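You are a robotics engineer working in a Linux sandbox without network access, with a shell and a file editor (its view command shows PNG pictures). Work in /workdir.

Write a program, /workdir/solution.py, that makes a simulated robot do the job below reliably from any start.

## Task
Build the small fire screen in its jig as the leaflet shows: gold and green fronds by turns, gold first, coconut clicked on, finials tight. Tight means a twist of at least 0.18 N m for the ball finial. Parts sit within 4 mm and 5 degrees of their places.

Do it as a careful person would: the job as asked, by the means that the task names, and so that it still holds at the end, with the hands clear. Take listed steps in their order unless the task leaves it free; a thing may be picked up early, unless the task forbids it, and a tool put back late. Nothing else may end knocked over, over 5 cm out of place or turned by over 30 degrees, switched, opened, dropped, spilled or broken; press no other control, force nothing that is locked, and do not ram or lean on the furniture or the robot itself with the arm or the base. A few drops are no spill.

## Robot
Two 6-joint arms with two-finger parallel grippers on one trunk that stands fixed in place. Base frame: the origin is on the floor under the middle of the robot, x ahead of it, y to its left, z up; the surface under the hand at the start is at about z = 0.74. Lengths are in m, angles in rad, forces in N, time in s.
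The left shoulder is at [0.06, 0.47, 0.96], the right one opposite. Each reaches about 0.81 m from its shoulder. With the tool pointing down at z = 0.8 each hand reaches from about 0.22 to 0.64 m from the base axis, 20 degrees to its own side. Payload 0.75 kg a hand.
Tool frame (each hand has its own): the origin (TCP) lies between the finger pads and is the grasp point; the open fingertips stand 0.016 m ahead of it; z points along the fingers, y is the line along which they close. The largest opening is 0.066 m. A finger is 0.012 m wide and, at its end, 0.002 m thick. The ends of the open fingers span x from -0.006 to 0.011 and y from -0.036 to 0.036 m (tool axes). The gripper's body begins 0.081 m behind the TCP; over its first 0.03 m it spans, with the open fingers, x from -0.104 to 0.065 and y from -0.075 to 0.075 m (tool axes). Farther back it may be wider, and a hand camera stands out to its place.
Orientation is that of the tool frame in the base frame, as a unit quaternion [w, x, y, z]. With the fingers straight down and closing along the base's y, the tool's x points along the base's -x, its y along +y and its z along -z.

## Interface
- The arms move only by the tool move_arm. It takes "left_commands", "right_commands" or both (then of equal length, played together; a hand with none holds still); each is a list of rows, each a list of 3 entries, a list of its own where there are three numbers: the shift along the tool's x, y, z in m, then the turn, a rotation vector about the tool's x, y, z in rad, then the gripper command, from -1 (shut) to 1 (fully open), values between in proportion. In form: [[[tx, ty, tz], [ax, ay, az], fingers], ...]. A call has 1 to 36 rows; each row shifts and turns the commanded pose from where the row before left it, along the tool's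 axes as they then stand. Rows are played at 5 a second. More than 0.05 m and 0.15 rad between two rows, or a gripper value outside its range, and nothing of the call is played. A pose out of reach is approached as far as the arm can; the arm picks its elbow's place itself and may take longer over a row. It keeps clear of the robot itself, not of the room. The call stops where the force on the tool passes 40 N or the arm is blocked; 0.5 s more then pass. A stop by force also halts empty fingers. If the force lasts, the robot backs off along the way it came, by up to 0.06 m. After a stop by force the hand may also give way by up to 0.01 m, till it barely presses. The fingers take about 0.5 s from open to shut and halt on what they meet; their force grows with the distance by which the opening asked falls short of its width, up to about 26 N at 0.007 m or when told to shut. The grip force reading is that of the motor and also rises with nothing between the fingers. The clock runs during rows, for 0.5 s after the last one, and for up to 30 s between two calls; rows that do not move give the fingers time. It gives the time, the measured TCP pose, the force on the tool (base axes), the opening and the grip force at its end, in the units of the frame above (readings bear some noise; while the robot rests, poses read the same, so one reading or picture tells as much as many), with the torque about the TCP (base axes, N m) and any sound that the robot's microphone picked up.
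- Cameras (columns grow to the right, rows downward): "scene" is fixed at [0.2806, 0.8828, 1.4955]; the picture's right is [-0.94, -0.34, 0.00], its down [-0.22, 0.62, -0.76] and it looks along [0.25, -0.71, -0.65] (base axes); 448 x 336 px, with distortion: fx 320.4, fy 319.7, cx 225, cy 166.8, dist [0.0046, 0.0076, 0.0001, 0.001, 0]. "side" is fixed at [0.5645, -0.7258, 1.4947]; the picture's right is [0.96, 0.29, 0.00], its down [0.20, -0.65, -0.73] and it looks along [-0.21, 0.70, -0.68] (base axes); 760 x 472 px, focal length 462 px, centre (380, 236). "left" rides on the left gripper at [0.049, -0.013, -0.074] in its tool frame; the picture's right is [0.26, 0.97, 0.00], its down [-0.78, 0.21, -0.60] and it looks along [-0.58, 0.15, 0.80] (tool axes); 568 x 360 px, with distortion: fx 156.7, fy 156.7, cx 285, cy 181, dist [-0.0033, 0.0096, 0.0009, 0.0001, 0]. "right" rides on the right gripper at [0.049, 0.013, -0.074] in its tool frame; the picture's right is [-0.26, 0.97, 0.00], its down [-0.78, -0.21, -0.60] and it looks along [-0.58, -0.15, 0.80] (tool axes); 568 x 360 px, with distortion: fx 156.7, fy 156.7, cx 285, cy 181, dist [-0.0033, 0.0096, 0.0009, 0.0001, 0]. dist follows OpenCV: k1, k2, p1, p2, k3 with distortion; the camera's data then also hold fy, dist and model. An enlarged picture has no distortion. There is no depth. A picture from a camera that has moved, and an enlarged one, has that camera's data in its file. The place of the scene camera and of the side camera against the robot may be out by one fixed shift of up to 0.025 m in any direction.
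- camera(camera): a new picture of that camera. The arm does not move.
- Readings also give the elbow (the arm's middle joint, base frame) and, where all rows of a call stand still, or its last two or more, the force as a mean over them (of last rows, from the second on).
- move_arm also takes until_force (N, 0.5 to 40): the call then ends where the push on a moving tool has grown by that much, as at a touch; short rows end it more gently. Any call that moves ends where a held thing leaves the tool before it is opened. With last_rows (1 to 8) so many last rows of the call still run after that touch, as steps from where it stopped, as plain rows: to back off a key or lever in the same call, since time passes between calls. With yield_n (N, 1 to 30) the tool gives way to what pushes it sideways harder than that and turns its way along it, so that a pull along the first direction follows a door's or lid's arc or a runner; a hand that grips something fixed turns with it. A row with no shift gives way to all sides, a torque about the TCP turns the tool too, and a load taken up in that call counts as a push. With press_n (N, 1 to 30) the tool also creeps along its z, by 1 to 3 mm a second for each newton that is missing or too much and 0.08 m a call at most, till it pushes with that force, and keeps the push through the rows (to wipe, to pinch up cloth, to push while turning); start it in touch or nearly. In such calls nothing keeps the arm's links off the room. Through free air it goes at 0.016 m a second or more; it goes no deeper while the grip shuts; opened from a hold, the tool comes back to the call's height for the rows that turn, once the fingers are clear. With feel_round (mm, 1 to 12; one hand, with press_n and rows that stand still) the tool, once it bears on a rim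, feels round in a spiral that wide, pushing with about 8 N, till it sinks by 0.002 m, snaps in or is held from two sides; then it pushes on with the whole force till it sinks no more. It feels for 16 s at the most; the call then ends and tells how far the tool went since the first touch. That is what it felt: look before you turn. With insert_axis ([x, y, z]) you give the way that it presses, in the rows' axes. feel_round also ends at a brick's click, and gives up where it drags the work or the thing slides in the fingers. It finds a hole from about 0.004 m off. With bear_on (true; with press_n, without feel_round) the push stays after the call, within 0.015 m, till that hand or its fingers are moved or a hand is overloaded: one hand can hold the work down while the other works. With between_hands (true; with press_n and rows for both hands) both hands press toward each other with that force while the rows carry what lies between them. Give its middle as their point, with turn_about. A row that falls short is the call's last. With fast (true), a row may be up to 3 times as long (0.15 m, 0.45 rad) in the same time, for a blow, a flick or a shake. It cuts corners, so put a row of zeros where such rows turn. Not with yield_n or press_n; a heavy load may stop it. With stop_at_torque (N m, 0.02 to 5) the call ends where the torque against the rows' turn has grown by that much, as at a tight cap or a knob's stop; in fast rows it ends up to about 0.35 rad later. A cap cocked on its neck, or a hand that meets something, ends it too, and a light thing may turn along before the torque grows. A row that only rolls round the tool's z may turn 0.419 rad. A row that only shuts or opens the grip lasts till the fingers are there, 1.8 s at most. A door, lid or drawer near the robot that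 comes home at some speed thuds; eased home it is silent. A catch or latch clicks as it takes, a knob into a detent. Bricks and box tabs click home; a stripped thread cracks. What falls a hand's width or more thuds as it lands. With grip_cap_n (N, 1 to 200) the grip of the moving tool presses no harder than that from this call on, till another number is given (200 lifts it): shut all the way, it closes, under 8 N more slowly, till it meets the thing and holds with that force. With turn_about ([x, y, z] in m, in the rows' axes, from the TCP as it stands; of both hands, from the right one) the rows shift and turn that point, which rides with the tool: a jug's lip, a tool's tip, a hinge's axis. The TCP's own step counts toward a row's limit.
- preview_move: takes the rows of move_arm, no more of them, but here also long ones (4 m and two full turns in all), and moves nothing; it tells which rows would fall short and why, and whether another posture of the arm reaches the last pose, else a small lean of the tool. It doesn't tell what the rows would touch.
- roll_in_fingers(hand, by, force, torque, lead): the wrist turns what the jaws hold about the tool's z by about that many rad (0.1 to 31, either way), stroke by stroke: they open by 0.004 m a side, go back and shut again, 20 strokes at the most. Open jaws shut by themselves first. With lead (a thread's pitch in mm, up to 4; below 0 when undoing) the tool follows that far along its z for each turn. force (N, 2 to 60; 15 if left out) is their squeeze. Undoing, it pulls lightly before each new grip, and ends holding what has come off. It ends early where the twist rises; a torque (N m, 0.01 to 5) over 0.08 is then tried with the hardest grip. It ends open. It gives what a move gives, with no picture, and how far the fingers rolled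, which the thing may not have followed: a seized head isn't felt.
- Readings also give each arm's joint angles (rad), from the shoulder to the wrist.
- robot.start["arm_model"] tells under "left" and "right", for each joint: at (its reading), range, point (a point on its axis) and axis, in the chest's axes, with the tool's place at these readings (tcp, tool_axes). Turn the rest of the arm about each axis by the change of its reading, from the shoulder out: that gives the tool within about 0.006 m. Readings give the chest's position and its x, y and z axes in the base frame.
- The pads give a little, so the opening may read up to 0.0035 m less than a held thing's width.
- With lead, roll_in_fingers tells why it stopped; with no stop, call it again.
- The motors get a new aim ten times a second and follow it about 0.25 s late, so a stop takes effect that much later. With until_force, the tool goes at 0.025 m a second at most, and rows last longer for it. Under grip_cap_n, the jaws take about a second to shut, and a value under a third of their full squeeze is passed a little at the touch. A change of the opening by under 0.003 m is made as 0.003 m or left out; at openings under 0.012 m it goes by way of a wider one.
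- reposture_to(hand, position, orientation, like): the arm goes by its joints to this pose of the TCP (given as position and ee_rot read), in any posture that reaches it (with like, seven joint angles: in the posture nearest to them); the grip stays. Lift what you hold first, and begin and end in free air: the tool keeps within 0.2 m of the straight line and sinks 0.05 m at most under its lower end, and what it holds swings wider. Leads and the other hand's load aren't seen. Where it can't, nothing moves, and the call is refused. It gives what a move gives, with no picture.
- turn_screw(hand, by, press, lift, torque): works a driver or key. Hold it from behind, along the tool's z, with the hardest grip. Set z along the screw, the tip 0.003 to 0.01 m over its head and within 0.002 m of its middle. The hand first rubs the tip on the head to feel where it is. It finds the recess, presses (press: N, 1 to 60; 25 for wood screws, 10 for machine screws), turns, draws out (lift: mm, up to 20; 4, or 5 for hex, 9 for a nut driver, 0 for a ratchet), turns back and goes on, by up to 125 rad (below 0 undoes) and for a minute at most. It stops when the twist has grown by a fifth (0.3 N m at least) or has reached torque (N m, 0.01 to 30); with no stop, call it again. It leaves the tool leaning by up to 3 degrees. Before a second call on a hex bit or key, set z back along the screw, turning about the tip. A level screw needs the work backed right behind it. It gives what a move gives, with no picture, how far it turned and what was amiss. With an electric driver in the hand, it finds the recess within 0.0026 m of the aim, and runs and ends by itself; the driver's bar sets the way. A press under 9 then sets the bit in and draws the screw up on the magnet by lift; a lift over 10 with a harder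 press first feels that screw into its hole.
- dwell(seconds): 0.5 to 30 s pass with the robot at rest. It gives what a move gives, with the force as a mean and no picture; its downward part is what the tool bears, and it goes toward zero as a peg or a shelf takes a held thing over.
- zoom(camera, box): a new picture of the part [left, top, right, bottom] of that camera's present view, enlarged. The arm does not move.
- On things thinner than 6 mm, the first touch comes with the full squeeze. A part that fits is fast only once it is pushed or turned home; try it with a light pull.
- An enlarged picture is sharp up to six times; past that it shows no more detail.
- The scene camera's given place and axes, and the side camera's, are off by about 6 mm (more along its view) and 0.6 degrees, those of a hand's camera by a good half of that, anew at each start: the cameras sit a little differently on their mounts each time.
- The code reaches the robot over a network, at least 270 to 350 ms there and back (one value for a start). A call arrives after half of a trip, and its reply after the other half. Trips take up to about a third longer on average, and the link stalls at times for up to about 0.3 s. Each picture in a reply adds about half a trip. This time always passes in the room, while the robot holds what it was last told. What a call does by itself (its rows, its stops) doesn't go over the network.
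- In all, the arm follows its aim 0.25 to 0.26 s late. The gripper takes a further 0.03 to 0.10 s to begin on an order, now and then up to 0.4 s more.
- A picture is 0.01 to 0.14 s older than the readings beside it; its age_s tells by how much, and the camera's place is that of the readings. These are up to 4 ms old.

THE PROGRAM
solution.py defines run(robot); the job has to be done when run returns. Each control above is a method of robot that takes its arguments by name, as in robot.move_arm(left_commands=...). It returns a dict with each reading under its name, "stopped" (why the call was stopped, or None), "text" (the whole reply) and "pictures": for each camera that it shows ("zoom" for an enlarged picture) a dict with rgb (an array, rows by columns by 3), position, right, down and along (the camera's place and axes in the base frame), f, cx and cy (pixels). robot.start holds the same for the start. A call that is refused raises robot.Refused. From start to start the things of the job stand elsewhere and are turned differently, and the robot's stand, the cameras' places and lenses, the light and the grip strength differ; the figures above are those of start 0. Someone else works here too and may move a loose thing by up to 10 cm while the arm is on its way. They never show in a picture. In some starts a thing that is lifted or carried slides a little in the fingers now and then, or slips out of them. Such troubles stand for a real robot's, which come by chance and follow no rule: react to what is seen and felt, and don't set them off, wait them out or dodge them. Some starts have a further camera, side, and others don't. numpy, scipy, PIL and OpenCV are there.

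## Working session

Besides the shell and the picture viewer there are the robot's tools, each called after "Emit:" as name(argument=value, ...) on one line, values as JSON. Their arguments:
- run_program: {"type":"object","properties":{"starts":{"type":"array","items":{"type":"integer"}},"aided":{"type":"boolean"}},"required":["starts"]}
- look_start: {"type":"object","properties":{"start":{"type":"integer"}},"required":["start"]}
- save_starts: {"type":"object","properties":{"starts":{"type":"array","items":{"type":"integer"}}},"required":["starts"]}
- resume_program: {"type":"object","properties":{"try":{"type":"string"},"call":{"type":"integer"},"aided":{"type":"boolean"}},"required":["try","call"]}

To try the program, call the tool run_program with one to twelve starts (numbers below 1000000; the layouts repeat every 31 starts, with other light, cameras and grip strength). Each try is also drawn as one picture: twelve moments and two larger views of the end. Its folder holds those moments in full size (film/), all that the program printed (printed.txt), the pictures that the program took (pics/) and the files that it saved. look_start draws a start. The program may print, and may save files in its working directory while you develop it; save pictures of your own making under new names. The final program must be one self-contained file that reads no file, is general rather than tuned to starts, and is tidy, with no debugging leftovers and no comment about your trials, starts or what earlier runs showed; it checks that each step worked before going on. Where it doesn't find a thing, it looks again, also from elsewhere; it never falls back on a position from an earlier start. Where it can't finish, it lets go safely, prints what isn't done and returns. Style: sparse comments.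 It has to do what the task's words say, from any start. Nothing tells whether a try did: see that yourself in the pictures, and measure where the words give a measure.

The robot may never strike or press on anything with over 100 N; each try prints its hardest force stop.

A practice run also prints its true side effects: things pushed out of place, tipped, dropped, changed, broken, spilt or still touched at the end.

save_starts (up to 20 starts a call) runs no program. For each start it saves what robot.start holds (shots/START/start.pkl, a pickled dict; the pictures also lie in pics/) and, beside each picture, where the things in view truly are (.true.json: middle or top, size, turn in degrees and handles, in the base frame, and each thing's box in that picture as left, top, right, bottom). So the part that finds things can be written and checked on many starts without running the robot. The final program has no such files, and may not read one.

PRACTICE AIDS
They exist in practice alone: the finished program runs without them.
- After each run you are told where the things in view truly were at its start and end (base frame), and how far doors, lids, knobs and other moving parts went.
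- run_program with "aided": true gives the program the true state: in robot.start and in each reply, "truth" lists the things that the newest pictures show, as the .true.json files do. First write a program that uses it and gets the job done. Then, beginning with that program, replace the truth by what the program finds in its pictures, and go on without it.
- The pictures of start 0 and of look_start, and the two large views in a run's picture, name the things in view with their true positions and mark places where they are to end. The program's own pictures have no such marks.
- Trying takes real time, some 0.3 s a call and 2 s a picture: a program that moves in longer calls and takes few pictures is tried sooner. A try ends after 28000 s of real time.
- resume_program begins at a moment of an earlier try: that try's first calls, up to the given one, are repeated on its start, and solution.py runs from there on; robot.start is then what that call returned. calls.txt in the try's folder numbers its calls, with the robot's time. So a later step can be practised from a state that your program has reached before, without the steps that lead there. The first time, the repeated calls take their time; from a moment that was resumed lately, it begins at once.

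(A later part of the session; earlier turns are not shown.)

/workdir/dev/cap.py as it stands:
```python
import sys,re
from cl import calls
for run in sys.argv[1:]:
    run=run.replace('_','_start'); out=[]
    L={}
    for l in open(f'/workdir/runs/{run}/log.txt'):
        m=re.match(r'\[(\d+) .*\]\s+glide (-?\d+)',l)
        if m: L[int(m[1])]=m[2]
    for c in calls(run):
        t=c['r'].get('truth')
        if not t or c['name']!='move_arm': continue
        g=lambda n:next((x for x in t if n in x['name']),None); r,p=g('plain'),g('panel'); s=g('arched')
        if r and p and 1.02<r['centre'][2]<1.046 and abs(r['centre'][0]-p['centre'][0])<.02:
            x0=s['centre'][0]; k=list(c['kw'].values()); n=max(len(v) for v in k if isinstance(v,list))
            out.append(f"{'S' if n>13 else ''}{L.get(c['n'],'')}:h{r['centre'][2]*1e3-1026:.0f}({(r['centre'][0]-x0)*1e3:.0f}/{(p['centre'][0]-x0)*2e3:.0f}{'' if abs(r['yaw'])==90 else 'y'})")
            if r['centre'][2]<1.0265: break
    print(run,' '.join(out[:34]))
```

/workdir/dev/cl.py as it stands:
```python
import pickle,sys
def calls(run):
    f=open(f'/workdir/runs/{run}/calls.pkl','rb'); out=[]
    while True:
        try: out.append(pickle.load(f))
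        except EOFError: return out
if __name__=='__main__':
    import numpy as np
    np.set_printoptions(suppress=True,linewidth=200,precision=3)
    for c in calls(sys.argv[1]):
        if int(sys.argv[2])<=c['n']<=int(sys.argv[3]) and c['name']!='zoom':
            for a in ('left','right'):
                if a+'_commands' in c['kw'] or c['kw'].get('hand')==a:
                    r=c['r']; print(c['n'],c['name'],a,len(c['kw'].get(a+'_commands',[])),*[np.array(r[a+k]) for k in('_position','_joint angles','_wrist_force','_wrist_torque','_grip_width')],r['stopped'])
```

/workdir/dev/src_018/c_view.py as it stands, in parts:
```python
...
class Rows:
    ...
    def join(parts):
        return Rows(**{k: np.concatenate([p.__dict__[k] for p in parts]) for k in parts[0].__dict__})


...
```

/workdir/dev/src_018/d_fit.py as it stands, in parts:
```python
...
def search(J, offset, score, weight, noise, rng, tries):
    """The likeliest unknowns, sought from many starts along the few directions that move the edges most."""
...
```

```bash
cd /workdir; ./lr 018_start134 815 870 190 | head -50
```

```text
815 glide 0.0 [1. 0.1 0.8] [0.2 0. 0.4] [6.8 -4.4 2.3] [0. 0.13 0.01] 
817 glide -4 [-2.4 -0.9 0.1] [-0.2 -0.5 -0.4] [-4.3 -0.4 0.8] [-0.06 -0.18 0.09] 
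817 stroke 120 {'stop_at_torque': 0.15} 25.7 33.0 0.09 False
819 glide 0.0 [-1.5 -0.3 -0.7] [-0.2 -0.1 -0.1] [-6. 3.3 -2.8] [-0.07 -0.06 -0.06] 
821 glide -4 [-2.7 -1.8 -0.9] [-0.1 0.2 -0.1] [-6.3 -0.4 -2.2] [-0.05 -0.11 0.11] 
821 stroke 120 {'stop_at_torque': 0.15} 25.4 33.2 0.11 False
823 glide 0.0 [-1.7 0.3 -1.1] [-0. 0.1 -0.1] [-6.1 3.6 -2.9] [-0.06 -0.07 -0.1] 
824 glide 0.0 [-0.7 0. -0.7] [-0. 0. -0.1] [-5.6 4.4 -3.1] [-0.06 -0.09 -0.04] 
826 glide -4 [-1.7 -4.4 -2.3] [0. 0.2 -0.4] [-5.5 -1.4 -3.8] [0.07 -0.21 0.14] 
826 stroke 120 {'stop_at_torque': 0.15} 24.1 33.2 0.14 False
828 glide 0.0 [-0.8 1. 0.7] [0. -0.1 0.2] [-5.3 3.8 -1.5] [-0.07 -0.07 -0.08] 
830 STOP move_arm stopped in row 15 (left hand): the held thing left the tool; the coanded pose is now the measured one
831 TROUBLE a move was stopped: stopped in row 15 (left hand): the held thing left the tool; the coanded pose is now the measured one
831 -- call 831
831 plan finial [0.99] ['fit left at [0, 0, 28] tilt 37>37 lee 0.53 0.53 q4 0.9 0.9']
832 travel left 2 5 [-0.8 -1.4 1.3] [0.3 -0.3 -0.] [-0.36 0.17 1.29 -0.01 1.02 -0.03]
834 look finial [ld] [0.2 -3.8 -0.8] [0.9 1. 1.4] finial:0.99/1236 upright:1.00/87
835 glide 0.0 [-1.9 0.5 1.1] [0.2 -0.1 0.3] [-4.8 1.8 -2.] [0.04 0.13 0.02] 
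836 glide 0.0 [0.2 -0.3 1.6] [0.1 -0.3 0.3] [-4. 1.6 -1.1] [-0.03 -0.13 0.01] 
837 grip finial 25.1 26.6
837 misfit [1.36 0.55 0.45] [-0.5 -0.8 1.4] [0.2 0.4 1.4]
838 STOP move_arm stopped in row 7 (left hand): the torque grew by the amount asked; the coanded pose is now the measured one
838 glide -4 [-2.7 -4.4 -1.4] [-0.6 0.9 34.2] [4.8 -0.7 5.2] [-0.02 0.27 -0.35] stopped in row 7 (left hand): the torque grew by the amount asked; the commanded pose is now the measured one
838 stroke 66 {'stop_at_torque': 0.2} 23.4 32.7 -0.35 True
840 glide 0.0 [-5.4 -0.5 0.6] [0.3 0.1 0.4] [-5.7 3.7 -2.3] [-0.07 -0.06 -0.06] 
842 look finial [ld] [3. 3.7 0.7] [0.7 -0.8 -1.6] finial:0.99/1201 upright:1.00/81
842 misfit [0.54 1.03 0.31] [-0.6 -1.6 0.5] [0.5 -0.3 -33.2]
843 glide 0.0 [-3.2 -0.4 1.1] [-0. 0. 0.5] [-6.2 3.4 -3.] [0.01 -0.13 -0.02] 
844 glide 0.0 [-0.2 -0.9 1.2] [-0.1 -0.3 0.1] [-1.2 0.5 0.3] [0.09 0.08 0.08] 
846 STOP move_arm stopped in row 16 (left hand): the held thing left the tool; the coanded pose is now the measured one
847 TROUBLE a move was stopped: stopped in row 16 (left hand): the held thing left the tool; the coanded pose is now the measured one
847 -- call 847
847 plan finial [1.6] ['fit left at [0, 0, 28] tilt 37>36 lee 0.52 0.52 q4 1.0 1.0']
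848 travel left 3 12 [-2.4 -0.9 2.] [0.6 -0.2 -0.4] [-0.41 0.19 1.27 0.12 1.06 -0.22]
850 look finial [ld] [0.2 0.3 0.5] [-0.2 0.7 -0.2] finial:0.97/1263 upright:1.00/87
851 glide 0.0 [-1.3 -0.6 1.4] [0.5 -0.1 -0.] [-4.3 1.8 -0.3] [0.06 0.08 -0.03] 
852 glide 0.0 [-0.8 0.2 -1.3] [0.2 0. 0.] [1.8 -0.1 1.3] [0.1 0.04 0.] 
853 grip finial 24.4 26.6
853 misfit [1.01 0.93 0.42] [-0.8 -1.3 1.] [0. 0.4 -0.2]
854 glide -4 [-7.4 -9.1 -2.1] [-0.3 1. 0.5] [-5.2 -3.6 -2.4] [-0.01 -0.12 0.39] 
854 stroke 72 {'stop_at_torque': 0.2} 22.4 33.0 0.39 False
856 glide 0.0 [-1.8 0.3 0.7] [0.2 -0.1 0.2] [-6.5 4.8 -3.4] [-0.12 -0.05 -0.04] 
858 look finial [ld] [5.8 7.7 1.8] [0.5 -1.7 0.7] finial:0.98/1163 upright:1.00/69
858 misfit [0.45 1.37 0.5] [-1.1 -2. 0.5] [1. -0.7 -70.7]
859 glide 0.0 [-1.8 -1.3 3.5] [0. 0. 0.1] [0.1 0.5 -1.8] [-0.03 -0.11 -0.08] 
860 glide 0.0 [-0.3 0.4 0.8] [-0. -0.1 -0.1] [6.8 -5.4 2.8] [0.06 0.07 0.06] 
862 glide -4 [-5.5 -11. -1.5] [-0.6 0.9 0.5] [-5.8 -3. -0.2] [-0.06 -0.07 0.42] 
862 stroke 126 {'stop_at_torque': 0.15} 22.4 32.6 0.42 False
864 glide 0.0 [-0.9 1.1 -1.3] [0.3 0.1 0.1] [-5.1 4.5 -2.8] [-0.08 0. -0.09] 
865 glide 0.0 [-1. 0.2 -0.] [-0. 0.1 0.1] [-7.3 3.4 -3.] [-0.01 -0.13 -0.06] 
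```

```bash
cd /workdir; ./lr 018_start139 905 950 150 | cut -c1-150; echo ...; ./lr 018_start139 1085 1122 150 | cut -c1-150
```

```text
905 glide 0.0 [0.7 0.3 0.4] [0.2 0. 0.3] [-4.7 4.4 -2.6] [-0.04 -0.05 -0.06] 
907 glide -4 [1.8 -0.4 0.4] [-0.2 -0.2 0.4] [3.5 -1.8 3.6] [0.01 0.03 0.05] 
907 stroke 66 {'stop_at_torque': 0.15} 24.4 26.2 0.05 False
909 glide 0.0 [1.1 0. -0.3] [-0.1 0.1 0.1] [-4.6 3.4 -2.7] [-0.04 -0.04 -0.09] 
911 glide -4 [2. -0.1 -0.4] [0.1 -0.4 -0.2] [4.2 -2.6 3.7] [0.16 0.05 0.03] 
911 stroke 66 {'stop_at_torque': 0.15} 24.1 26.9 0.03 False
913 glide 0.0 [0.5 -1. -0.2] [-0. -0.1 -0.] [-4.5 3. -2.6] [-0.03 -0.06 -0.04] 
915 glide -4 [1.7 0.1 0.5] [-0.3 -0. 0.1] [2.2 -0.7 2.3] [0.02 -0.14 0.04] 
915 stroke 66 {'stop_at_torque': 0.15} 25.1 27.0 0.04 False
917 glide 0.0 [1.2 0.4 -0.6] [-0.2 -0. 0.] [-4.4 4. -2.1] [-0.09 -0.04 -0.04] 
919 STOP move_arm stopped in row 6 (left hand): the torque grew by the amount asked; the coanded pose is now the measured one
919 glide -4 [1. -2.1 -0.5] [-0.3 0.3 39.2] [-2.3 2.3 -2.6] [-0.07 -0.08 -0.06] stopped in row 6 (left hand): the torque grew by the amount asked; the
919 stroke 66 {'stop_at_torque': 0.15} 24.4 26.9 -0.06 True
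921 glide 0.0 [2.8 -3. -9.8] [0.8 0.4 0.1] [-5.4 4. -1.7] [-0.08 -0.03 -0.08] 
922 glide 0.0 [2.5 -2. -6.4] [0.4 0.3 0.2] [3.7 -3.9 -0.6] [0.01 -0.04 0.] 
923 glide 0.0 [0.9 -0.7 -1.5] [0. 0.2 0.1] [6.1 -5.8 2.3] [0.09 0.05 0.08] 
924 glide 0.0 [0.7 -1. -1.3] [0.2 -0.2 0.1] [5.9 -4.8 2.] [0.02 0.08 0.07] 
926 glide -4 [0.5 -0.1 -1.9] [-0. 0.3 0.1] [3.8 -3. 4.] [0.1 0.07 0.06] 
926 stroke 36 {} 23.8 25.5 0.06 False
928 glide 0.0 [0.2 0. -1.9] [0.1 0.5 -0.] [-5.4 4.2 -2.5] [-0.06 -0.03 -0.07] 
930 look finial [ls] [0. -0.6 -0.7] [0.2 0.2 0.4] finial:0.98/727 upright:1.00/84 foot:1.00/183 jig:0.87/667
930 misfit [0.94 0.54 3.79] [0.1 -0.9 0.9] [-3.5 -0.8 -66.8]
931 glide 0.0 [-0.2 0.2 -0.6] [-0.1 0.1 -0.1] [-3. 3.4 -1.6] [-0.03 0.07 0.03] 
933 glide -4 [0.6 0.3 -0.2] [0.2 0. 0.1] [4.5 -2.8 4.5] [0.13 -0.01 0.09] 
933 stroke 36 {} 24.4 27.0 0.09 False
935 glide 0.0 [0.2 0.3 -0.5] [-0.1 0.1 -0.1] [-5.1 3.7 -3.5] [-0.11 -0.05 -0.1] 
937 glide -4 [1.4 0.7 -0.4] [0.2 0.1 0.2] [4.4 -2. 3.7] [0.12 -0.02 0.05] 
937 stroke 66 {'stop_at_torque': 0.15} 24.1 26.8 0.05 False
939 glide 0.0 [0. -0.4 -0.7] [-0.1 0.1 -0.] [-4.6 4.4 -2.7] [-0.08 -0.02 -0.07] 
941 glide -4 [1.5 1.1 -0.6] [0.1 -0.1 0.3] [2.2 -0.7 1.5] [0.02 -0.04 -0.02] 
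941 stroke 66 {'stop_at_torque': 0.15} 24.1 27.5 -0.02 False
943 glide 0.0 [0.9 -0.1 -0.5] [0.1 0. -0.1] [-4.4 4.6 -2.3] [-0.1 -0.03 -0.04] 
945 glide -4 [1.4 0.5 -0.9] [0.3 -0. 0.] [4.5 -2.1 2.9] [0.19 0.04 0.02] 
945 stroke 66 {'stop_at_torque': 0.15} 23.8 26.8 0.02 False
947 glide 0.0 [0.1 -0.2 0.1] [0.2 -0.2 0.] [-4.6 5.4 -2.3] [-0.05 -0.04 -0.08] 
949 glide -4 [1.4 1.2 0.5] [-0.1 -0.2 -0.1] [2.9 -2.3 3.4] [0.08 0.08 0.] 
949 stroke 66 {'stop_at_torque': 0.15} 24.8 26.8 0.0 False
...
1085 glide -4 [2.2 1.2 1.1] [-0.3 -0. 0.4] [2.8 -2.9 4.] [0.05 0.09 0.03] 
1085 stroke 66 {'stop_at_torque': 0.15} 25.1 26.7 0.03 False
1087 glide 0.0 [1.1 0.2 0.6] [0. 0.1 -0.] [-5.6 4.6 -2.5] [0. -0.04 -0.11] 
1089 look finial [ls] [0.2 -0.5 0.2] [0. 0.1 0.] finial:0.98/728 upright:1.00/84 foot:1.00/207 jig:0.91/700
1089 misfit [0.65 0.65 5.35] [0.1 -1.1 0.6] [-5.2 -0.6 -67.5]
1091 glide -4 [2.5 1.3 -0.2] [-0.1 0.2 0.3] [3.3 -1.7 3.5] [0.11 0.01 0.02] 
1091 stroke 66 {'stop_at_torque': 0.15} 24.4 27.0 0.02 False
1093 glide 0.0 [1. 0.4 -0.4] [-0. 0. -0.1] [-5.5 3.7 -3.] [-0.05 -0.03 -0.04] 
1095 glide -4 [2.8 2.6 -0.7] [-0.2 0. 0.6] [3.6 -0.4 3.6] [0.03 -0.03 0.07] 
1095 stroke 66 {'stop_at_torque': 0.15} 24.4 26.0 0.07 False
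1097 glide 0.0 [0.8 -0.6 -0.3] [-0. -0.1 0.1] [-4.8 3.7 -3.2] [-0.05 -0.04 -0.03] 
1099 STOP move_arm stopped in row 3 (left hand): the torque grew by the amount asked; the coanded pose is now the measured one
1099 glide -4 [0.9 -3.4 -0.3] [-0.3 -0.2 65.3] [-4.7 3.7 -0.4] [-0.12 -0.09 -0.1] stopped in row 3 (left hand): the torque grew by the amount asked; t
1099 stroke 66 {'stop_at_torque': 0.15} 25.1 27.2 -0.1 True
1101 glide 0.0 [1.8 -3.2 -10.1] [0.8 0.7 0.2] [-4.6 5.4 -2.] [-0.03 -0.09 -0.07] 
1102 glide 0.0 [1.2 -2.3 -6.5] [0.3 0.6 0.1] [5.9 -5.3 2.2] [0.05 0.1 0.03] 
1103 glide 0.0 [0.7 -0.9 -2.6] [0. 0.1 0.3] [5.3 -5.1 3.2] [0.03 0.06 0.05] 
1104 glide 0.0 [0.9 0.6 -1.6] [0.5 0.1 0.2] [6. -4.6 3.] [0.04 0.07 0.04] 
1106 glide -4 [2.2 2.6 -1.5] [-1. 0.1 1.8] [4.1 -2.5 3.] [-0.05 -0.02 0.25] 
1106 stroke 36 {} 23.1 26.6 0.25 False
1108 glide 0.0 [-0.4 -1.1 -1.8] [0.1 0.2 -0.] [-5.3 4.8 -1.9] [-0.08 -0.02 -0.03] 
1109 glide 0.0 [0.7 -0.4 0.4] [0.2 -0.3 -0.1] [5.7 -5.8 1.2] [0.04 0.1 0.09] 
1111 glide -4 [1.8 3.1 -0.7] [-0.7 0.2 1.2] [4.6 -1.9 4.4] [0.06 0.04 0.18] 
1111 stroke 36 {} 22.8 26.0 0.18 False
1113 glide 0.0 [-0.5 -0.5 -1.3] [-0. 0. 0.] [-4. 4.5 -1.9] [-0.07 -0.01 -0.07] 
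1115 glide -4 [2.6 2.8 -3.2] [-0.7 0.3 1.3] [5.4 -3.4 2.5] [0.08 0.03 0.28] 
1115 stroke 36 {} 22.8 27.1 0.28 False
1117 glide 0.0 [-0.3 -0.2 -0.6] [-0.2 0.2 0.2] [-4.4 4.9 -2.8] [-0.03 -0.06 -0.07] 
1119 glide 0.0 [0.3 -0.2 0.] [0.1 0. 0.1] [-4.4 4.1 -2.8] [-0.03 -0.01 -0.04] 
1121 look finial [ld] [0. 4.2 -0.9] [4.3 -1.6 -0.1] finial:0.97/1078 upright:1.00/313 jig:1.00/233
1121 misfit [0.76 0.3 0.67] [-0.1 -0.5 0.8] [0.3 0.1 -64.1]
1122 ===== finial call 1122
1122 plan finial [2.5] ['fit right at [0, 0, 28] tilt 48>48 lee 0.38 0.51 q4 1.2 0.7']
```

```bash
cd /workdir; cat dev/tr.py; python dev/tr.py 018_start139 upright 700 1270 | grep -v frond | cut -c1-160 | awk 'NR%3==0' | head -40
```

```text
"truth history: python tr.py RUN name [from to]"
from cl import calls
import sys,numpy as np
last={}
for c in calls(sys.argv[1]):
    if len(sys.argv)>3 and not int(sys.argv[3])<=c['n']<=int(sys.argv[4]): continue
    for t in c['r'].get('truth') or []:
        if sys.argv[2] in t['name']:
            v=np.r_[np.array(t['centre'])*1e3,t['yaw']]; L=last.setdefault(t['name'],[])
            if not any(np.abs(v-w).max()<2.5 for w in L[-2:]): L.append(v); print(c['n'],t['name'][:13],v.round(1).tolist(),(np.array(t['size'])*1e3).round().astype(int).tolist() if 'size' in t else '')
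700 upright gold  [492.0, 37.0, 1005.0, -91.0] [86, 23, 78]
703 copper uprigh [534.0, -100.0, 936.0, -98.0] [22, 22, 235]
711 copper uprigh [534.0, -100.0, 936.0, -98.0] [22, 22, 235]
721 copper uprigh [534.0, -100.0, 936.0, -98.0] [22, 22, 235]
729 copper uprigh [535.0, -100.0, 936.0, -98.0] [22, 22, 235]
737 copper uprigh [535.0, -100.0, 936.0, -98.0] [22, 22, 235]
748 copper uprigh [535.0, -100.0, 936.0, -98.0] [22, 22, 235]
755 upright gold  [495.0, 37.0, 1005.0, -92.0] [86, 23, 78]
763 copper uprigh [534.0, 220.0, 936.0, -179.0] [22, 22, 235]
773 copper uprigh [534.0, 220.0, 936.0, 120.0] [22, 22, 235]
781 copper uprigh [534.0, 220.0, 935.0, 45.0] [22, 22, 235]
789 copper uprigh [534.0, 220.0, 936.0, -14.0] [22, 22, 235]
799 copper uprigh [534.0, 220.0, 936.0, -79.0] [22, 22, 235]
807 copper uprigh [534.0, 220.0, 936.0, -132.0] [22, 22, 235]
815 copper uprigh [534.0, 220.0, 936.0, 172.0] [22, 22, 235]
825 copper uprigh [534.0, 220.0, 936.0, 104.0] [22, 22, 235]
833 copper uprigh [535.0, 220.0, 935.0, 30.0] [22, 22, 235]
841 copper uprigh [534.0, 220.0, 936.0, -47.0] [22, 22, 235]
851 copper uprigh [534.0, 220.0, 936.0, -90.0] [22, 22, 235]
859 copper uprigh [535.0, 220.0, 936.0, -156.0] [22, 22, 235]
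867 copper uprigh [535.0, 220.0, 935.0, 150.0] [22, 22, 235]
877 copper uprigh [534.0, 220.0, 936.0, 119.0] [22, 22, 235]
885 copper uprigh [534.0, 220.0, 936.0, 43.0] [22, 22, 235]
893 copper uprigh [535.0, 220.0, 936.0, -6.0] [22, 22, 235]
903 copper uprigh [534.0, 220.0, 936.0, -65.0] [22, 22, 235]
911 copper uprigh [534.0, 220.0, 936.0, -103.0] [22, 22, 235]
919 copper uprigh [534.0, 220.0, 936.0, -133.0] [22, 22, 235]
933 copper uprigh [535.0, 220.0, 936.0, 179.0] [22, 22, 235]
941 copper uprigh [535.0, 220.0, 936.0, 53.0] [22, 22, 235]
949 copper uprigh [535.0, 220.0, 936.0, -77.0] [22, 22, 235]
959 copper uprigh [534.0, 220.0, 936.0, 151.0] [22, 22, 235]
967 copper uprigh [534.0, 220.0, 936.0, 20.0] [22, 22, 235]
975 copper uprigh [535.0, 220.0, 936.0, -113.0] [22, 22, 235]
985 copper uprigh [535.0, 220.0, 936.0, 116.0] [22, 22, 235]
993 copper uprigh [535.0, 220.0, 936.0, -14.0] [22, 22, 235]
1001 copper uprigh [535.0, 220.0, 936.0, -148.0] [22, 22, 235]
1013 copper uprigh [535.0, 220.0, 936.0, 81.0] [22, 22, 235]
1021 copper uprigh [535.0, 220.0, 936.0, -51.0] [22, 22, 235]
1029 copper uprigh [535.0, 220.0, 936.0, 177.0] [22, 22, 235]
1039 copper uprigh [535.0, 220.0, 936.0, 46.0] [22, 22, 235]
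```

```bash
cd /workdir/dev; cat cl.py; cat > t.py <<'E'
from cl import calls
import sys,re,numpy as np
for run in sys.argv[1:]:
    st={}
    for l in open(f'/workdir/runs/{run}/log.txt'):
        m=re.search(r'^\[(\d+).*stroke (\d+) (\{.*\}) ([\d.]+) ([\d.]+) (-?[\d.]+) (\w+)',l)
        if m: st[int(m[1])]=(int(m[2]),float(m[6]),m[7])
    last={}; out={}
    for c in calls(run):
        for t in c['r'].get('truth') or []:
            if 'copper uprig' in t['name']:
                k=round(t['centre'][1],1)
                if c['n'] in st and k in last:
                    d=(last[k]-t['yaw']+180)%360-180
                    arm='left' if 'left_commands' in c['a'] else 'right'
                    if abs(c['r'][arm+'_position'][1]-t['centre'][1])<0.06: out.setdefault(arm,[]).append(f"{d:.0f}"+('*' if st[c['n']][1]>0.18 else '!' if st[c['n']][2]=='True' else ''))
                last[k]=t['yaw']
    for a in out: print(run[-3:],a,' '.join(out[a]))
E
python t.py 018_start{124,126,127,129,130,134,135,139,152} 2>&1 | cut -c1-330
```

```text
import pickle,sys
def calls(run):
    f=open(f'/workdir/runs/{run}/calls.pkl','rb'); out=[]
    while True:
        try: out.append(pickle.load(f))
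        except EOFError: return out
if __name__=='__main__':
    import numpy as np
    np.set_printoptions(suppress=True,linewidth=200,precision=3)
    for c in calls(sys.argv[1]):
        if int(sys.argv[2])<=c['n']<=int(sys.argv[3]) and c['name']!='zoom':
            for a in ('left','right'):
                if a+'_commands' in c['kw'] or c['kw'].get('hand')==a:
                    r=c['r']; print(c['n'],c['name'],a,len(c['kw'].get(a+'_commands',[])),*[np.array(r[a+k]) for k in('_position','_joint angles','_wrist_force','_wrist_torque','_grip_width')],r['stopped'])
Traceback (most recent call last):
  File "/workdir/dev/t.py", line 15, in <module>
    arm='left' if 'left_commands' in c['a'] else 'right'
                                     ~^^^^^
KeyError: 'a'
```

```bash
cd /workdir/dev; sed -i "s/c\['a'\]/c['kw']/" t.py; python t.py 018_start{124,126,127,129,130,134,135,139,152} 2>&1 | cut -c1-330
```

```text
124 left 20 3 2 1 2 5 25 3 2 0 2 5 3 20 2 0 1 1 3* 0* 0*
124 right 4 2 1 2 4 2 2 1 6 7 3 2 4 4 1 3 1 2 4 1 2 1 1 2 0 0 0* 0* 0* 0*
126 left 49 34 25 33 38 46 8 8 64 30 26 43 6 2 25 9 33 42 37 13 18 29 82 120 109! 17 36 108 47! 0* 1* 1*
126 right 5 5 1 4 0 2 5 8 4 1 1 1 4 3 1 3 5 4 3 2 1* 0* 0* 1* 0* 0*
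127 left 2 1 1 0 1 0 0 2 0 1 0 0 0 1 0 0 0 1 0 0 1 1 -2! 0 1 -2! 1 0 -2! 1 0 0 1 0 0* 0* 0*
127 right 1 1 0 0 1 0 0 0 0 1 1 1 0 3 2 1 0 1 1 1 1 4 0 1 0* 0* 0 0* 0 0* 1 0 0* 0 0 0* 0* 0* 0 1* 0 0* 0*
129 left 1 0 0 0 1 0 1 0 1 0 1 2 0 2 0 0 0 0 1 0 1 0 1 1 0 1 1 2 -1! 0* 0* 0! 0! 0! 0* 0* 0! 0! 1* 0*
129 right 4 1 1 1 2 1 1 0 1 0 1 2 1 1 0 3 1 1! 0 1 1 1 3 3 0 0 1 0* 0* 0* 0*
130 left 44 14 14 41 19 8 27 2 42 10 15 6 50 45 12 27 20 11 27 52 24 102 0! 35 37 114 120! 36 36 120 120 120 120 120 121 120 120 121 120 120 121 120 120! 35 35 119 120 2 1* 0! 1* -1! 0! 0* 0*
130 right 1 0 1 0 0 1 1 1 1 0 1 1 1 0 1 1 0 1 0 2 1 1 1 1 1 0 0* 0* 0*
134 left 3 2 25 47 33 8 61 2 26 3 5 16! 2 13 36 22 16 3 7 6 11 5 0! 0* 0* 0* 0*
134 right 2 1 1 0 1 0 0 2 1 2 1 2 0 1 0 1 0 1 1 2 1 1 1 1 1 1 0 2 0 1 1! 0* 0 0*
135 left 3 1 3 0 1 0 1 2 1 3 0 2 2 1! 1 0 3 1 1 1* 0! -1! -1! 0* 0*
135 right 5 5 6! 16 0 3 2 2 2 7 1 3 0 1 1 0 0 1 1 1 1 1 2 1 11 1 1 5 2* 0* 0*
139 left 20 8 30 33 46 39 31 14 13 36 25 9 31 30 18 44 23 30 34 27 39 37 22 37 36 31 40 13 32 24 42 26 27 47 31 46 33 8 31 35 36 18 22 9 38 38 25 24 38 21 9 29 11 19! 21 27 62 65 64 66 66 66 66 65 65 66 67 65 65 65 67 66 66 65 67 66 67 65 66 66 67 67 66 66 66 67 65 65 65 66 65 1 1 -1! 1* 0 0*
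139 right 2 1 2 2 2 2 2 0 2 4 2 2 1 0 1 3 3 1 0 1 1* 0* 0* 0* 0*
152 left 2 1 0 1 1 1 1 1 0 1 1 1 1 2 1 1! 0 0 1* 0 0* 0* 0*
152 right 2 4 2 0 9 1 0 1 1 1 1 1 1 1 1 0 1! 1 0 2 1 1 1 2 2 1! 1 1 2 2 1 1 1* 0 0 0! 0* 1* 0* 0* 0* 0* 0* 0* 0* 0*
```

```bash
cd /workdir; grep -n "def settle" -B3 -A42 src/e_arm.py | cut -c1-140; python dev/cap.py 018_129 018_126 2>&1 | cut -c1-420 | head -24
```

```text
161-            self.commanded, self.opening = self.commanded @ step, opening
162-        return rows
163-
164:    def settle(self, trust):
165-        """Corrects the commanded pose, which is only reckoned, by where the free arm has come to rest."""
166-        self.commanded = blend(self.commanded, self.command_for(self.q), trust)
167-
168-
169-def paced(corners, pace):
170-    """Joint angles, one set per row, along straight joint moves with the tool going about pace a row."""
171-    path = []
172-    for a, b in zip(corners[:-1], corners[1:]):
173-        T = arm_links(np.linspace(a, b, 9))[2]
174-        steps = inv(T[:-1]) @ T[1:]
175-        turn = min(0.125, 5 * pace)
176-        count = max(8 * norm(steps[:, :3, 3]).max() / pace, 8 * norm(rotvec(steps)).max() / turn, np.abs(b - a).max() / 0.16)
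177-        path += list(np.linspace(a, b, int(count) + 2)[1:])
178-    before = path[-2] if len(path) > 1 else corners[0]
179-    return [0.7 * corners[0] + 0.3 * path[0], *path[:-1], 0.25 * before + 0.75 * path[-1], path[-1]]
018_start129 0:h19(-3/-14) 0:h19(-2/-14) 0:h15(-6/-14) 0:h12(-7/-14) 0:h12(-7/-14) 0:h13(-8/-14) -3:h11(-8/-14) S-5:h11(-5/-8) 0:h13(-8/-14) S-8:h11(-7/-12) 0:h12(-8/-14) :h10(-6/-14) 0:h10(-5/-12) S:h10(-5/-12) 0:h10(-5/-12) 0:h10(-5/-12) 0:h10(-5/-12) :h10(-3/-10) :h10(-2/-8) :h10(-1/-6) :h10(-3/-10) 0:h10(-3/-10) :h10(-3/-10) 0:h10(-3/-10) :h10(-3/-10) :h10(-3/-8) :h10(-3/-8) :h10(-3/-10) 0:h10(-3/-10) S:h10(-3/-1
018_start126 0:h19(-2/-8) 0:h18(-1/-8) 0:h14(-5/-10) 0:h13(-6/-10) -3:h11(-5/-10) S-5:h12(-4/-8y) 0:h12(-5/-14y) S-8:h11(-4/-12y) 0:h12(-5/-12) :h11(-4/-12) 0:h11(-4/-12) S:h11(-4/-12) 0:h11(-4/-12) :h11(-3/-10) :h12(-2/-6) :h12(-2/-6) :h11(-2/-8) 0:h11(-2/-8) :h11(-2/-8) 0:h11(-2/-8) :h11(-2/-8) :h12(0/-4) :h12(0/-4) :h11(-3/-10) 0:h11(-3/-10) S:h11(-3/-10) 0:h11(-3/-10) 0:h11(-3/-10) 0:h11(-3/-10) :h11(-3/-10) 3:h1
```

```bash
cd /workdir; cat dev/cap.py; sed -n 132,166p src/e_arm.py; ./lr 018_start129 612 700 170 | grep -v "^[0-9]* --" | cut -c1-170 | head -90
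```

```text
import sys,re
from cl import calls
for run in sys.argv[1:]:
    run=run.replace('_','_start'); out=[]
    L={}
    for l in open(f'/workdir/runs/{run}/log.txt'):
        m=re.match(r'\[(\d+) .*\]\s+glide (-?\d+)',l)
        if m: L[int(m[1])]=m[2]
    for c in calls(run):
        t=c['r'].get('truth')
        if not t or c['name']!='move_arm': continue
        g=lambda n:next((x for x in t if n in x['name']),None); r,p=g('plain'),g('panel'); s=g('arched')
        if r and p and 1.02<r['centre'][2]<1.046 and abs(r['centre'][0]-p['centre'][0])<.02:
            x0=s['centre'][0]; k=list(c['kw'].values()); n=max(len(v) for v in k if isinstance(v,list))
            out.append(f"{'S' if n>13 else ''}{L.get(c['n'],'')}:h{r['centre'][2]*1e3-1026:.0f}({(r['centre'][0]-x0)*1e3:.0f}/{(p['centre'][0]-x0)*2e3:.0f}{'' if abs(r['yaw'])==90 else 'y'})")
            if r['centre'][2]<1.0265: break
    print(run,' '.join(out[:34]))
    def solve(self, T, bend=None):
        """The readings at which the tool truly has these poses."""
        offsets = self.belief.values[self.offsets]
        bend = np.sign(self.q[4] + offsets[4]) if bend is None else bend
        return arm_angles(inv(self.base.pose) @ T @ inv(self.tool.local), bend) - offsets

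    def overloaded(self, q):
        weight, point = (self.held.weight, apply(self.held.local, self.held.balance)) if self.held else (0, EZ)
        return shoulder_load(q, weight, point) > LIFT_LIMIT

    def command_for(self, q):
        """The pose to command so that the soft joints come to rest at q despite weight, friction and the push."""
        links, twists = arm_links(q), joint_twists(q)
        tool, tip = links[2], links[2][:3, 3]
        weights = [(w, M[:3] @ centre, last) for (w, centre), M, last in zip(LINK_WEIGHTS, links, (1, 2, 5))]
        if self.held:
            weights.append((self.held.weight, apply(tool @ self.held.local, self.held.balance), 5))
        load = sum(joint_torques(twists, point, -w * EZ) * (np.arange(6) <= last) for w, point, last in weights)
        load = load - joint_torques(twists, tip, self.push[3:]) - twists[:, :3] @ self.push[:3]
        friction = (np.array([2.8, 3.2, 2.7, 3.2, 3.7, 2.8]) + [0, 1.45, 1.1, 0, 0, 0] * np.abs(load)) * 1e-3
        return arm_links(q - SOFTNESS * load - [0, 0.0012, 0, 0, 0, 0] + self.sense * friction)[2]

    def rows(self, path, openings):
        rows, last = [], self.q
        for q, opening in zip(path, openings):
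            self.sense, last = np.clip(self.sense + (q - last) / 0.0003, -1, 1), q
            step = inv(self.commanded) @ self.command_for(q)
            step = blend(np.eye(4), step, 1 / max(1, norm(step[:3, 3]) / 0.0495, norm(rotvec(step)) / 0.149))
            rows.append([step[:3, 3].tolist(), rotvec(step).tolist(), float(np.clip(2 * opening / WIDE_OPEN - 1, -1, 1))])
            self.commanded, self.opening = self.commanded @ step, opening
        return rows

    def settle(self, trust):
        """Corrects the commanded pose, which is only reckoned, by where the free arm has come to rest."""
        self.commanded = blend(self.commanded, self.command_for(self.q), trust)
613 look panel [dlr] [0.6 1.8 1.5] [0.2 -0.9 0.] panel:0.96/1327 upright:0.87/252 foot:0.96/351 jig:0.79/1422 upright:0.93/1214 foot:0.88/65 socketed :0.80/1794
613 look panel [dlr] [0.3 1.8 1.3] [0.2 -0.8 0.] panel:0.97/1282 upright:0.86/252 foot:0.96/351 jig:0.79/1409 upright:0.93/1210 foot:0.88/65 socketed :0.81/1794
613 look panel [dlr] [0.4 1.8 1.5] [0.2 -0.8 0.1] panel:0.94/1366 upright:0.87/252 foot:0.96/351 jig:0.81/1420 upright:0.93/1210 foot:0.88/65 socketed :0.80/1846
613 look panel [dlr] [-0.8 -3.1 0.2] [0.5 0.8 -0.1] panel:0.40/1237 upright:0.87/252 foot:0.96/364 jig:0.78/1209 upright:0.92/1214 foot:0.93/57 socketed :0.84/1795
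613 look panel [dlr] [0.4 1.8 1.3] [0.2 -0.8 0.1] panel:0.96/1250 upright:0.87/252 foot:0.96/355 jig:0.80/1403 upright:0.93/1210 foot:0.88/65 socketed :0.83/1812
613 panel lean -2.0 abs -4.7 rail -2.0 base [0. 1.7 22.8]
613 misfit [0.44 0.66 0.57] [-0. 1.7 0.4] [3. 0.2 -180.]
614 ===== panel call 614
614 straighten 0.4416816278619029 (larray([[0.01, -0.57, -0.82],
615 travel left 3 33 [0.3 -0.8 2.] [-0.5 -0.3 -0.] [-0.27 0.51 0.96 -0.6 1.52 -1.84]
618 look panel [lds] [-0.3 -0.2 0.3] [0.2 -0.6 -0.] panel:0.94/1323 upright:0.91/300 foot:0.92/265 jig:0.84/2286 upright:0.86/500 foot:0.76/200 socketed :0.83/1671
618 look panel [lds] [-1.7 1.1 0.6] [0.4 -0.2 -0.1] panel:0.98/1589 upright:0.91/300 foot:0.93/269 jig:0.82/2243 upright:0.88/500 foot:0.76/200 socketed :0.83/1655
618 look panel [lds] [-0.3 -0.4 0.3] [0.3 -0.6 -0.] panel:0.95/1353 upright:0.92/300 foot:0.93/265 jig:0.86/2273 upright:0.84/495 foot:0.78/204 socketed :0.82/1655
618 look panel [lds] [-0.4 -4.5 0.4] [-0.1 3.2 0.] panel:0.28/1642 upright:0.81/344 foot:0.72/332 jig:0.76/2506 upright:0.70/754 foot:0.62/260 socketed :0.63/2192
618 look panel [lds] [-0.4 -0.5 0.2] [0.2 -0.6 -0.] panel:0.94/1364 upright:0.93/300 foot:0.91/261 jig:0.84/2289 upright:0.84/495 foot:0.78/204 socketed :0.83/1623
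618 panel lean -1.9 abs -2.8 rail -4.6 base [-1.5 3. 23.3]
619 glide 0.0 [0. -0.5 1.4] [-0. -0.4 -0.2] [1.1 0.4 1.8] [0.06 0.06 -0.05] 
624 glide 0.0 [-0.1 -0.2 1.4] [-0.1 -0.2 0.] [-0.1 -0.5 -2.4] [-0.08 -0.06 0.01] 
627 look panel [lds] [0.6 -2.3 -0.2] [0.1 -1.5 -0.] panel:0.90/1309 upright:0.93/284 foot:0.92/249 jig:0.87/2143 upright:0.88/468 foot:0.87/208 socketed :0.82/1653
627 look panel [lds] [0.5 -1.9 -0.4] [0.1 -1.4 -0.] panel:0.91/1294 upright:0.96/268 foot:0.90/253 jig:0.86/2156 upright:0.91/460 foot:0.84/204 socketed :0.84/1598
627 look panel [lds] [0.6 -2.2 -0.3] [0.2 -1.4 -0.] panel:0.86/1294 upright:0.93/300 foot:0.90/253 jig:0.88/2088 upright:0.89/468 foot:0.85/208 socketed :0.82/1653
627 look panel [lds] [-0.1 -3.7 0.6] [-0. 3.8 -0.] panel:0.30/1637 upright:0.84/308 foot:0.72/318 jig:0.72/2555 upright:0.71/759 foot:0.66/268 socketed :0.60/2219
627 look panel [lds] [0.7 -2.1 -0.3] [0.1 -1.5 -0.] panel:0.90/1293 upright:0.93/300 foot:0.88/253 jig:0.88/2088 upright:0.87/468 foot:0.85/208 socketed :0.82/1636
627 panel lean -6.6 abs -9.6 rail -4.1 base [0.5 1.1 22.8]
627 straighten 0.4490738101404076 (larray([[0.01, -0.57, -0.82],
628 travel left 2 3 [-0.1 -0.5 1.4] [-0. -0.2 0.2] [-0.22 0.48 1. -0.6 1.54 -1.8]
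631 look panel [lds] [0.5 -0.4 0.2] [0.2 -1.6 -0.] panel:0.95/1401 upright:0.87/216 foot:0.84/273 jig:0.86/2230 upright:0.88/457 foot:0.73/208 socketed :0.84/1770
631 look panel [lds] [0.5 -0.5 0.2] [0.2 -1.6 -0.] panel:0.92/1379 upright:0.85/216 foot:0.83/281 jig:0.86/2230 upright:0.88/449 foot:0.73/204 socketed :0.84/1763
631 look panel [lds] [0.3 0.2 0.3] [0.3 -1.5 -0.] panel:0.89/1392 upright:0.85/220 foot:0.87/265 jig:0.87/2188 upright:0.87/460 foot:0.71/208 socketed :0.80/1737
631 look panel [lds] [-1.4 2.4 0.5] [-0.4 2.6 0.2] panel:0.29/1458 upright:0.89/248 foot:0.79/291 jig:0.75/2544 upright:0.78/676 foot:0.61/256 socketed :0.80/1828
631 look panel [lds] [0.3 0.1 0.2] [0.2 -1.5 -0.] panel:0.92/1393 upright:0.87/220 foot:0.87/273 jig:0.84/2226 upright:0.87/456 foot:0.72/212 socketed :0.81/1777
631 panel lean -6.8 abs -9.6 rail -2.8 base [0.4 0.6 23.]
632 glide 0.0 [-0.1 -0.3 1.] [-0.1 0. 0.] [1.1 -0.2 1.2] [0.08 0.08 -0.03] 
637 glide 0.0 [0.4 0.8 0.5] [-0. 0.3 -0.] [3.3 -0.9 -0.7] [-0.09 -0.01 0.] 
640 look panel [lds] [0.1 -0.4 -1.] [-0.2 -0. 0.] panel:0.98/1400 upright:0.88/264 foot:0.93/253 jig:0.80/2426 upright:0.87/480 foot:0.76/220 socketed :0.86/1773
640 look panel [lds] [0. -0.5 -1.] [-0.2 0. 0.] panel:0.92/1432 upright:0.92/264 foot:0.92/253 jig:0.82/2414 upright:0.88/480 foot:0.78/220 socketed :0.87/1771
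640 look panel [lds] [0.2 -0.7 -1.1] [-0.2 -0. 0.] panel:0.99/1400 upright:0.91/264 foot:0.92/261 jig:0.82/2409 upright:0.85/483 foot:0.78/216 socketed :0.85/1757
640 look panel [lds] [-0.7 -3.7 -0.5] [0.1 3.8 0.1] panel:0.34/1698 upright:0.80/276 foot:0.80/298 jig:0.74/2672 upright:0.73/722 foot:0.66/260 socketed :0.65/2384
640 look panel [lds] [-0.1 1.6 4.9] [-0.4 -0.8 -0.1] panel:0.51/1353 upright:0.89/244 foot:0.90/235 jig:0.82/2371 upright:0.83/483 foot:0.81/208 socketed :0.89/1757
640 panel lean -0.5 abs -2.9 rail -3.0 base [0.2 -0.1 22.1]
640 plan plain rail [8.74] ['fit left at [0, 15, 12] tilt 44>42 lee 0.24 0.43 q4 0.5 1.1']
642 travel left 3 39 [0.2 -2. 2.2] [-0. 0.1 0.] [-0.65 0.25 2.38 -1.75 0.52 2.64]
644 look plain rail [ld] [2. -0.7 1.3] [-0.1 -5.9 0.] plain rai:0.99/2431 rail rack:0.95/1918
645 glide 0.0 [-0.7 -0. 1.5] [0.2 0.4 -0.5] [-2.1 1.1 1.3] [0.07 0.01 0.02] 
646 grip plain rail 20.8 21.8
647 glide 2 [-0.7 -0.5 1.4] [-0.3 0. -0.2] [1.5 -0.4 -5.] [-0.03 0.04 0.] 
649 look plain rail [lr] [-2.1 0.3 0.5] [-0.1 10.2 -0.2] plain rai:0.93/2082 rail rack:0.96/1485
650 travel left 3 24 [0.1 1.3 -2.9] [0.2 0.2 -0.] [-0.47 0.37 1.19 -0.6 1.05 1.44]
653 look plain rail [ldr] [-0.1 -2.8 0.4] [-0.2 1.3 -0.1] plain rai:0.87/2287 upright:0.84/401 foot:0.93/155 jig:0.74/614 upright:0.87/692 foot:0.64/44 panel:0.90/992 soc
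654 glide 0.0 [-0. 0.6 -1.5] [0.1 0. -0.1] [0.9 0.2 -1.1] [0.14 0.04 -0.02] 
656 look plain rail [dl] [0.1 0. -0.2] [-0. -0.2 -0.] plain rai:0.92/1931 upright:0.92/343 foot:0.93/175 jig:0.75/538 upright:0.92/144 foot:0.83/48 panel:0.91/735 sockete
657 glide 0 [0. 0. -0.9] [0.1 -0.2 -0.2] [-0.4 0. -2.4] [0.1 0.09 -0.03] 
657 level 0 28.1
658 glide 0 [-0.2 0.1 -0.3] [0.1 -0.2 -0.2] [-0.6 -0.1 -0.7] [0.14 0.06 -0.06] 
658 level 0 19.8
659 glide 0.0 [0.7 -1.1 0.1] [-0.2 0.1 -0.1] [-5. 1.9 -3.5] [0.06 -0.05 0.08] 
661 look plain rail [dl] [0.5 0.7 0.1] [-0. -1.4 0.1] plain rai:0.95/1381 upright:0.96/318 foot:0.93/183 jig:0.75/603 upright:0.60/120 foot:0.89/36 panel:0.50/473 sockete
661 misfit [20.16 0.41 1.05] [-0.2 -0.6 20.2] [-0.2 -1.3 0.1]
664 look panel [dlr] [0.1 -0.6 -0.2] [0.8 -1.5 0.] panel:0.56/839 upright:0.98/222 foot:0.92/379 jig:0.81/1214 upright:0.91/1018 foot:0.94/72 socketed :0.90/1630
664 look panel [dlr] [0.6 0.8 0.9] [0.7 -2.9 0.] panel:0.89/944 upright:0.95/230 foot:0.92/379 jig:0.81/1361 upright:0.89/1022 foot:0.89/76 socketed :0.89/1625
664 look panel [dlr] [0.5 0.6 1.] [0.7 -2.9 -0.] panel:0.86/923 upright:0.95/230 foot:0.92/379 jig:0.76/1381 upright:0.90/1026 foot:0.80/80 socketed :0.91/1607
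664 look panel [dlr] [-1. -1.2 -0.2] [-0. 2.4 0.1] panel:0.30/523 upright:0.98/222 foot:0.92/375 jig:0.77/1213 upright:0.91/1105 foot:0.88/68 socketed :0.89/1649
664 look panel [dlr] [0.5 0.6 1.] [0.7 -2.9 -0.] panel:0.87/935 upright:0.95/234 foot:0.93/381 jig:0.78/1360 upright:0.89/1026 foot:0.90/80 socketed :0.91/1589
664 panel lean -12.8 abs -13.8 rail -4.2 base [0.5 0.9 22.6]
665 glide 0 [1.4 1.6 0.3] [-0. 0.3 0.1] [-4. 1.8 -5.1] [-0.01 -0.08 0.07] 
667 look plain rail [dl] [-0.6 -0.5 -0.5] [-0.1 0. -0.1] plain rai:0.92/1362 upright:1.00/284 foot:0.90/182 jig:0.78/578 upright:0.68/112 foot:0.92/48 panel:0.92/289 sock
668 glide 0.0 [3.3 3.1 -1.5] [0.3 -0.4 -0.1] [9.2 -3.8 -2.] [0.09 0.01 -0.14] 
669 glide 0.0 [2.4 3.1 -1.5] [0.3 -0.5 -0.1] [9.7 -3.8 -1.8] [0.19 -0.01 -0.17] 
670 glide 0.0 [1.9 3.2 0.2] [0.2 -0.3 0.2] [5.4 -1.2 -5.9] [0.27 -0.03 -0.15] 
671 glide -3 [2.1 1.5 3.8] [-0.2 -0.3 0.2] [3.3 0. 1.9] [0.2 -0.01 -0.15] 
671 level 0 11.9
672 glide -5 [-0.7 -1.3 0.7] [-0.3 0.5 0.3] [5.7 -1.9 1.2] [0.27 0.09 0.01] 
672 level 1 11.6
673 glide 0.0 [2. 2.2 2.5] [-0.3 -0.2 0.2] [-3.6 3. -3.] [0.17 -0.18 0.03] 
675 look plain rail [dl] [-0.3 -1. -0.8] [-0.1 0.4 -0.4] plain rai:0.89/1282 upright:0.98/274 foot:0.90/189 jig:0.83/578 upright:0.92/96 foot:0.91/44 panel:0.94/288 socke
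675 misfit [13.46 1.69 7.35] [-2.9 1.3 13.5] [-0.6 9.2 -0.1]
676 glide -8 [-0.6 -0.1 -1.3] [0.3 0.5 0.1] [5.5 -2. 2.] [0.25 0.06 -0.06] 
676 level 2 11.0
677 glide 0.0 [2.1 1.6 1.8] [-0.2 -0.1 0.1] [-2.5 3.3 -4.5] [0.04 -0.1 -0.07] 
679 look plain rail [dl] [0.3 -0.1 -0.] [-0.5 -1.1 -0.2] plain rai:1.00/1406 upright:0.96/273 foot:0.89/175 jig:0.81/606 upright:0.82/132 foot:0.89/36 panel:0.89/299 sock
679 misfit [12.89 1.44 6.25] [-2.5 1.1 12.9] [-0.8 7.8 -0.1]
679 misfit [12.89 1.44 6.25] [-2.5 1.1 12.9] [-0.8 7.8 -0.1]
681 glide 0.0 [-4.1 -4.4 2.6] [-0.5 0.5 -0.2] [3.6 -2. 0.1] [0.03 -0.13 0.06] 
683 look plain rail [ld] [2.3 0.7 -2.] [0.4 3.6 -0.2] plain rai:0.98/1807 upright:0.96/300 foot:0.79/185 jig:0.87/431 upright:0.91/140 foot:0.64/44 panel:0.92/389 sockete
683 misfit [10.88 1.63 9.14] [-2.8 1.2 10.9] [-0.4 11.4 -0.]
683 TROUBLE the plain rail does not sit in its place
687 look panel [dlr] [0.7 -0.7 1.3] [0.6 -2.8 0.1] panel:0.95/706 upright:0.98/228 foot:0.94/366 jig:0.91/1005 upright:0.92/1035 foot:0.80/40 socketed :0.84/1727
687 look panel [dlr] [0.7 -0.8 0.1] [0.5 -2.7 0.1] panel:0.96/747 upright:0.97/240 foot:0.93/359 jig:0.91/1005 upright:0.92/1035 foot:0.80/40 socketed :0.84/1718
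687 look panel [dlr] [0.6 -1.2 -0.1] [0.4 -2.7 0.] panel:0.88/809 upright:0.98/228 foot:0.92/366 jig:0.91/1005 upright:0.92/1028 foot:0.80/40 socketed :0.83/1717
687 look panel [dlr] [0.3 1. 1.4] [0.6 1.8 0.3] panel:0.62/862 upright:0.96/228 foot:0.88/368 jig:0.93/1039 upright:0.91/1192 foot:0.80/40 socketed :0.83/1695
```

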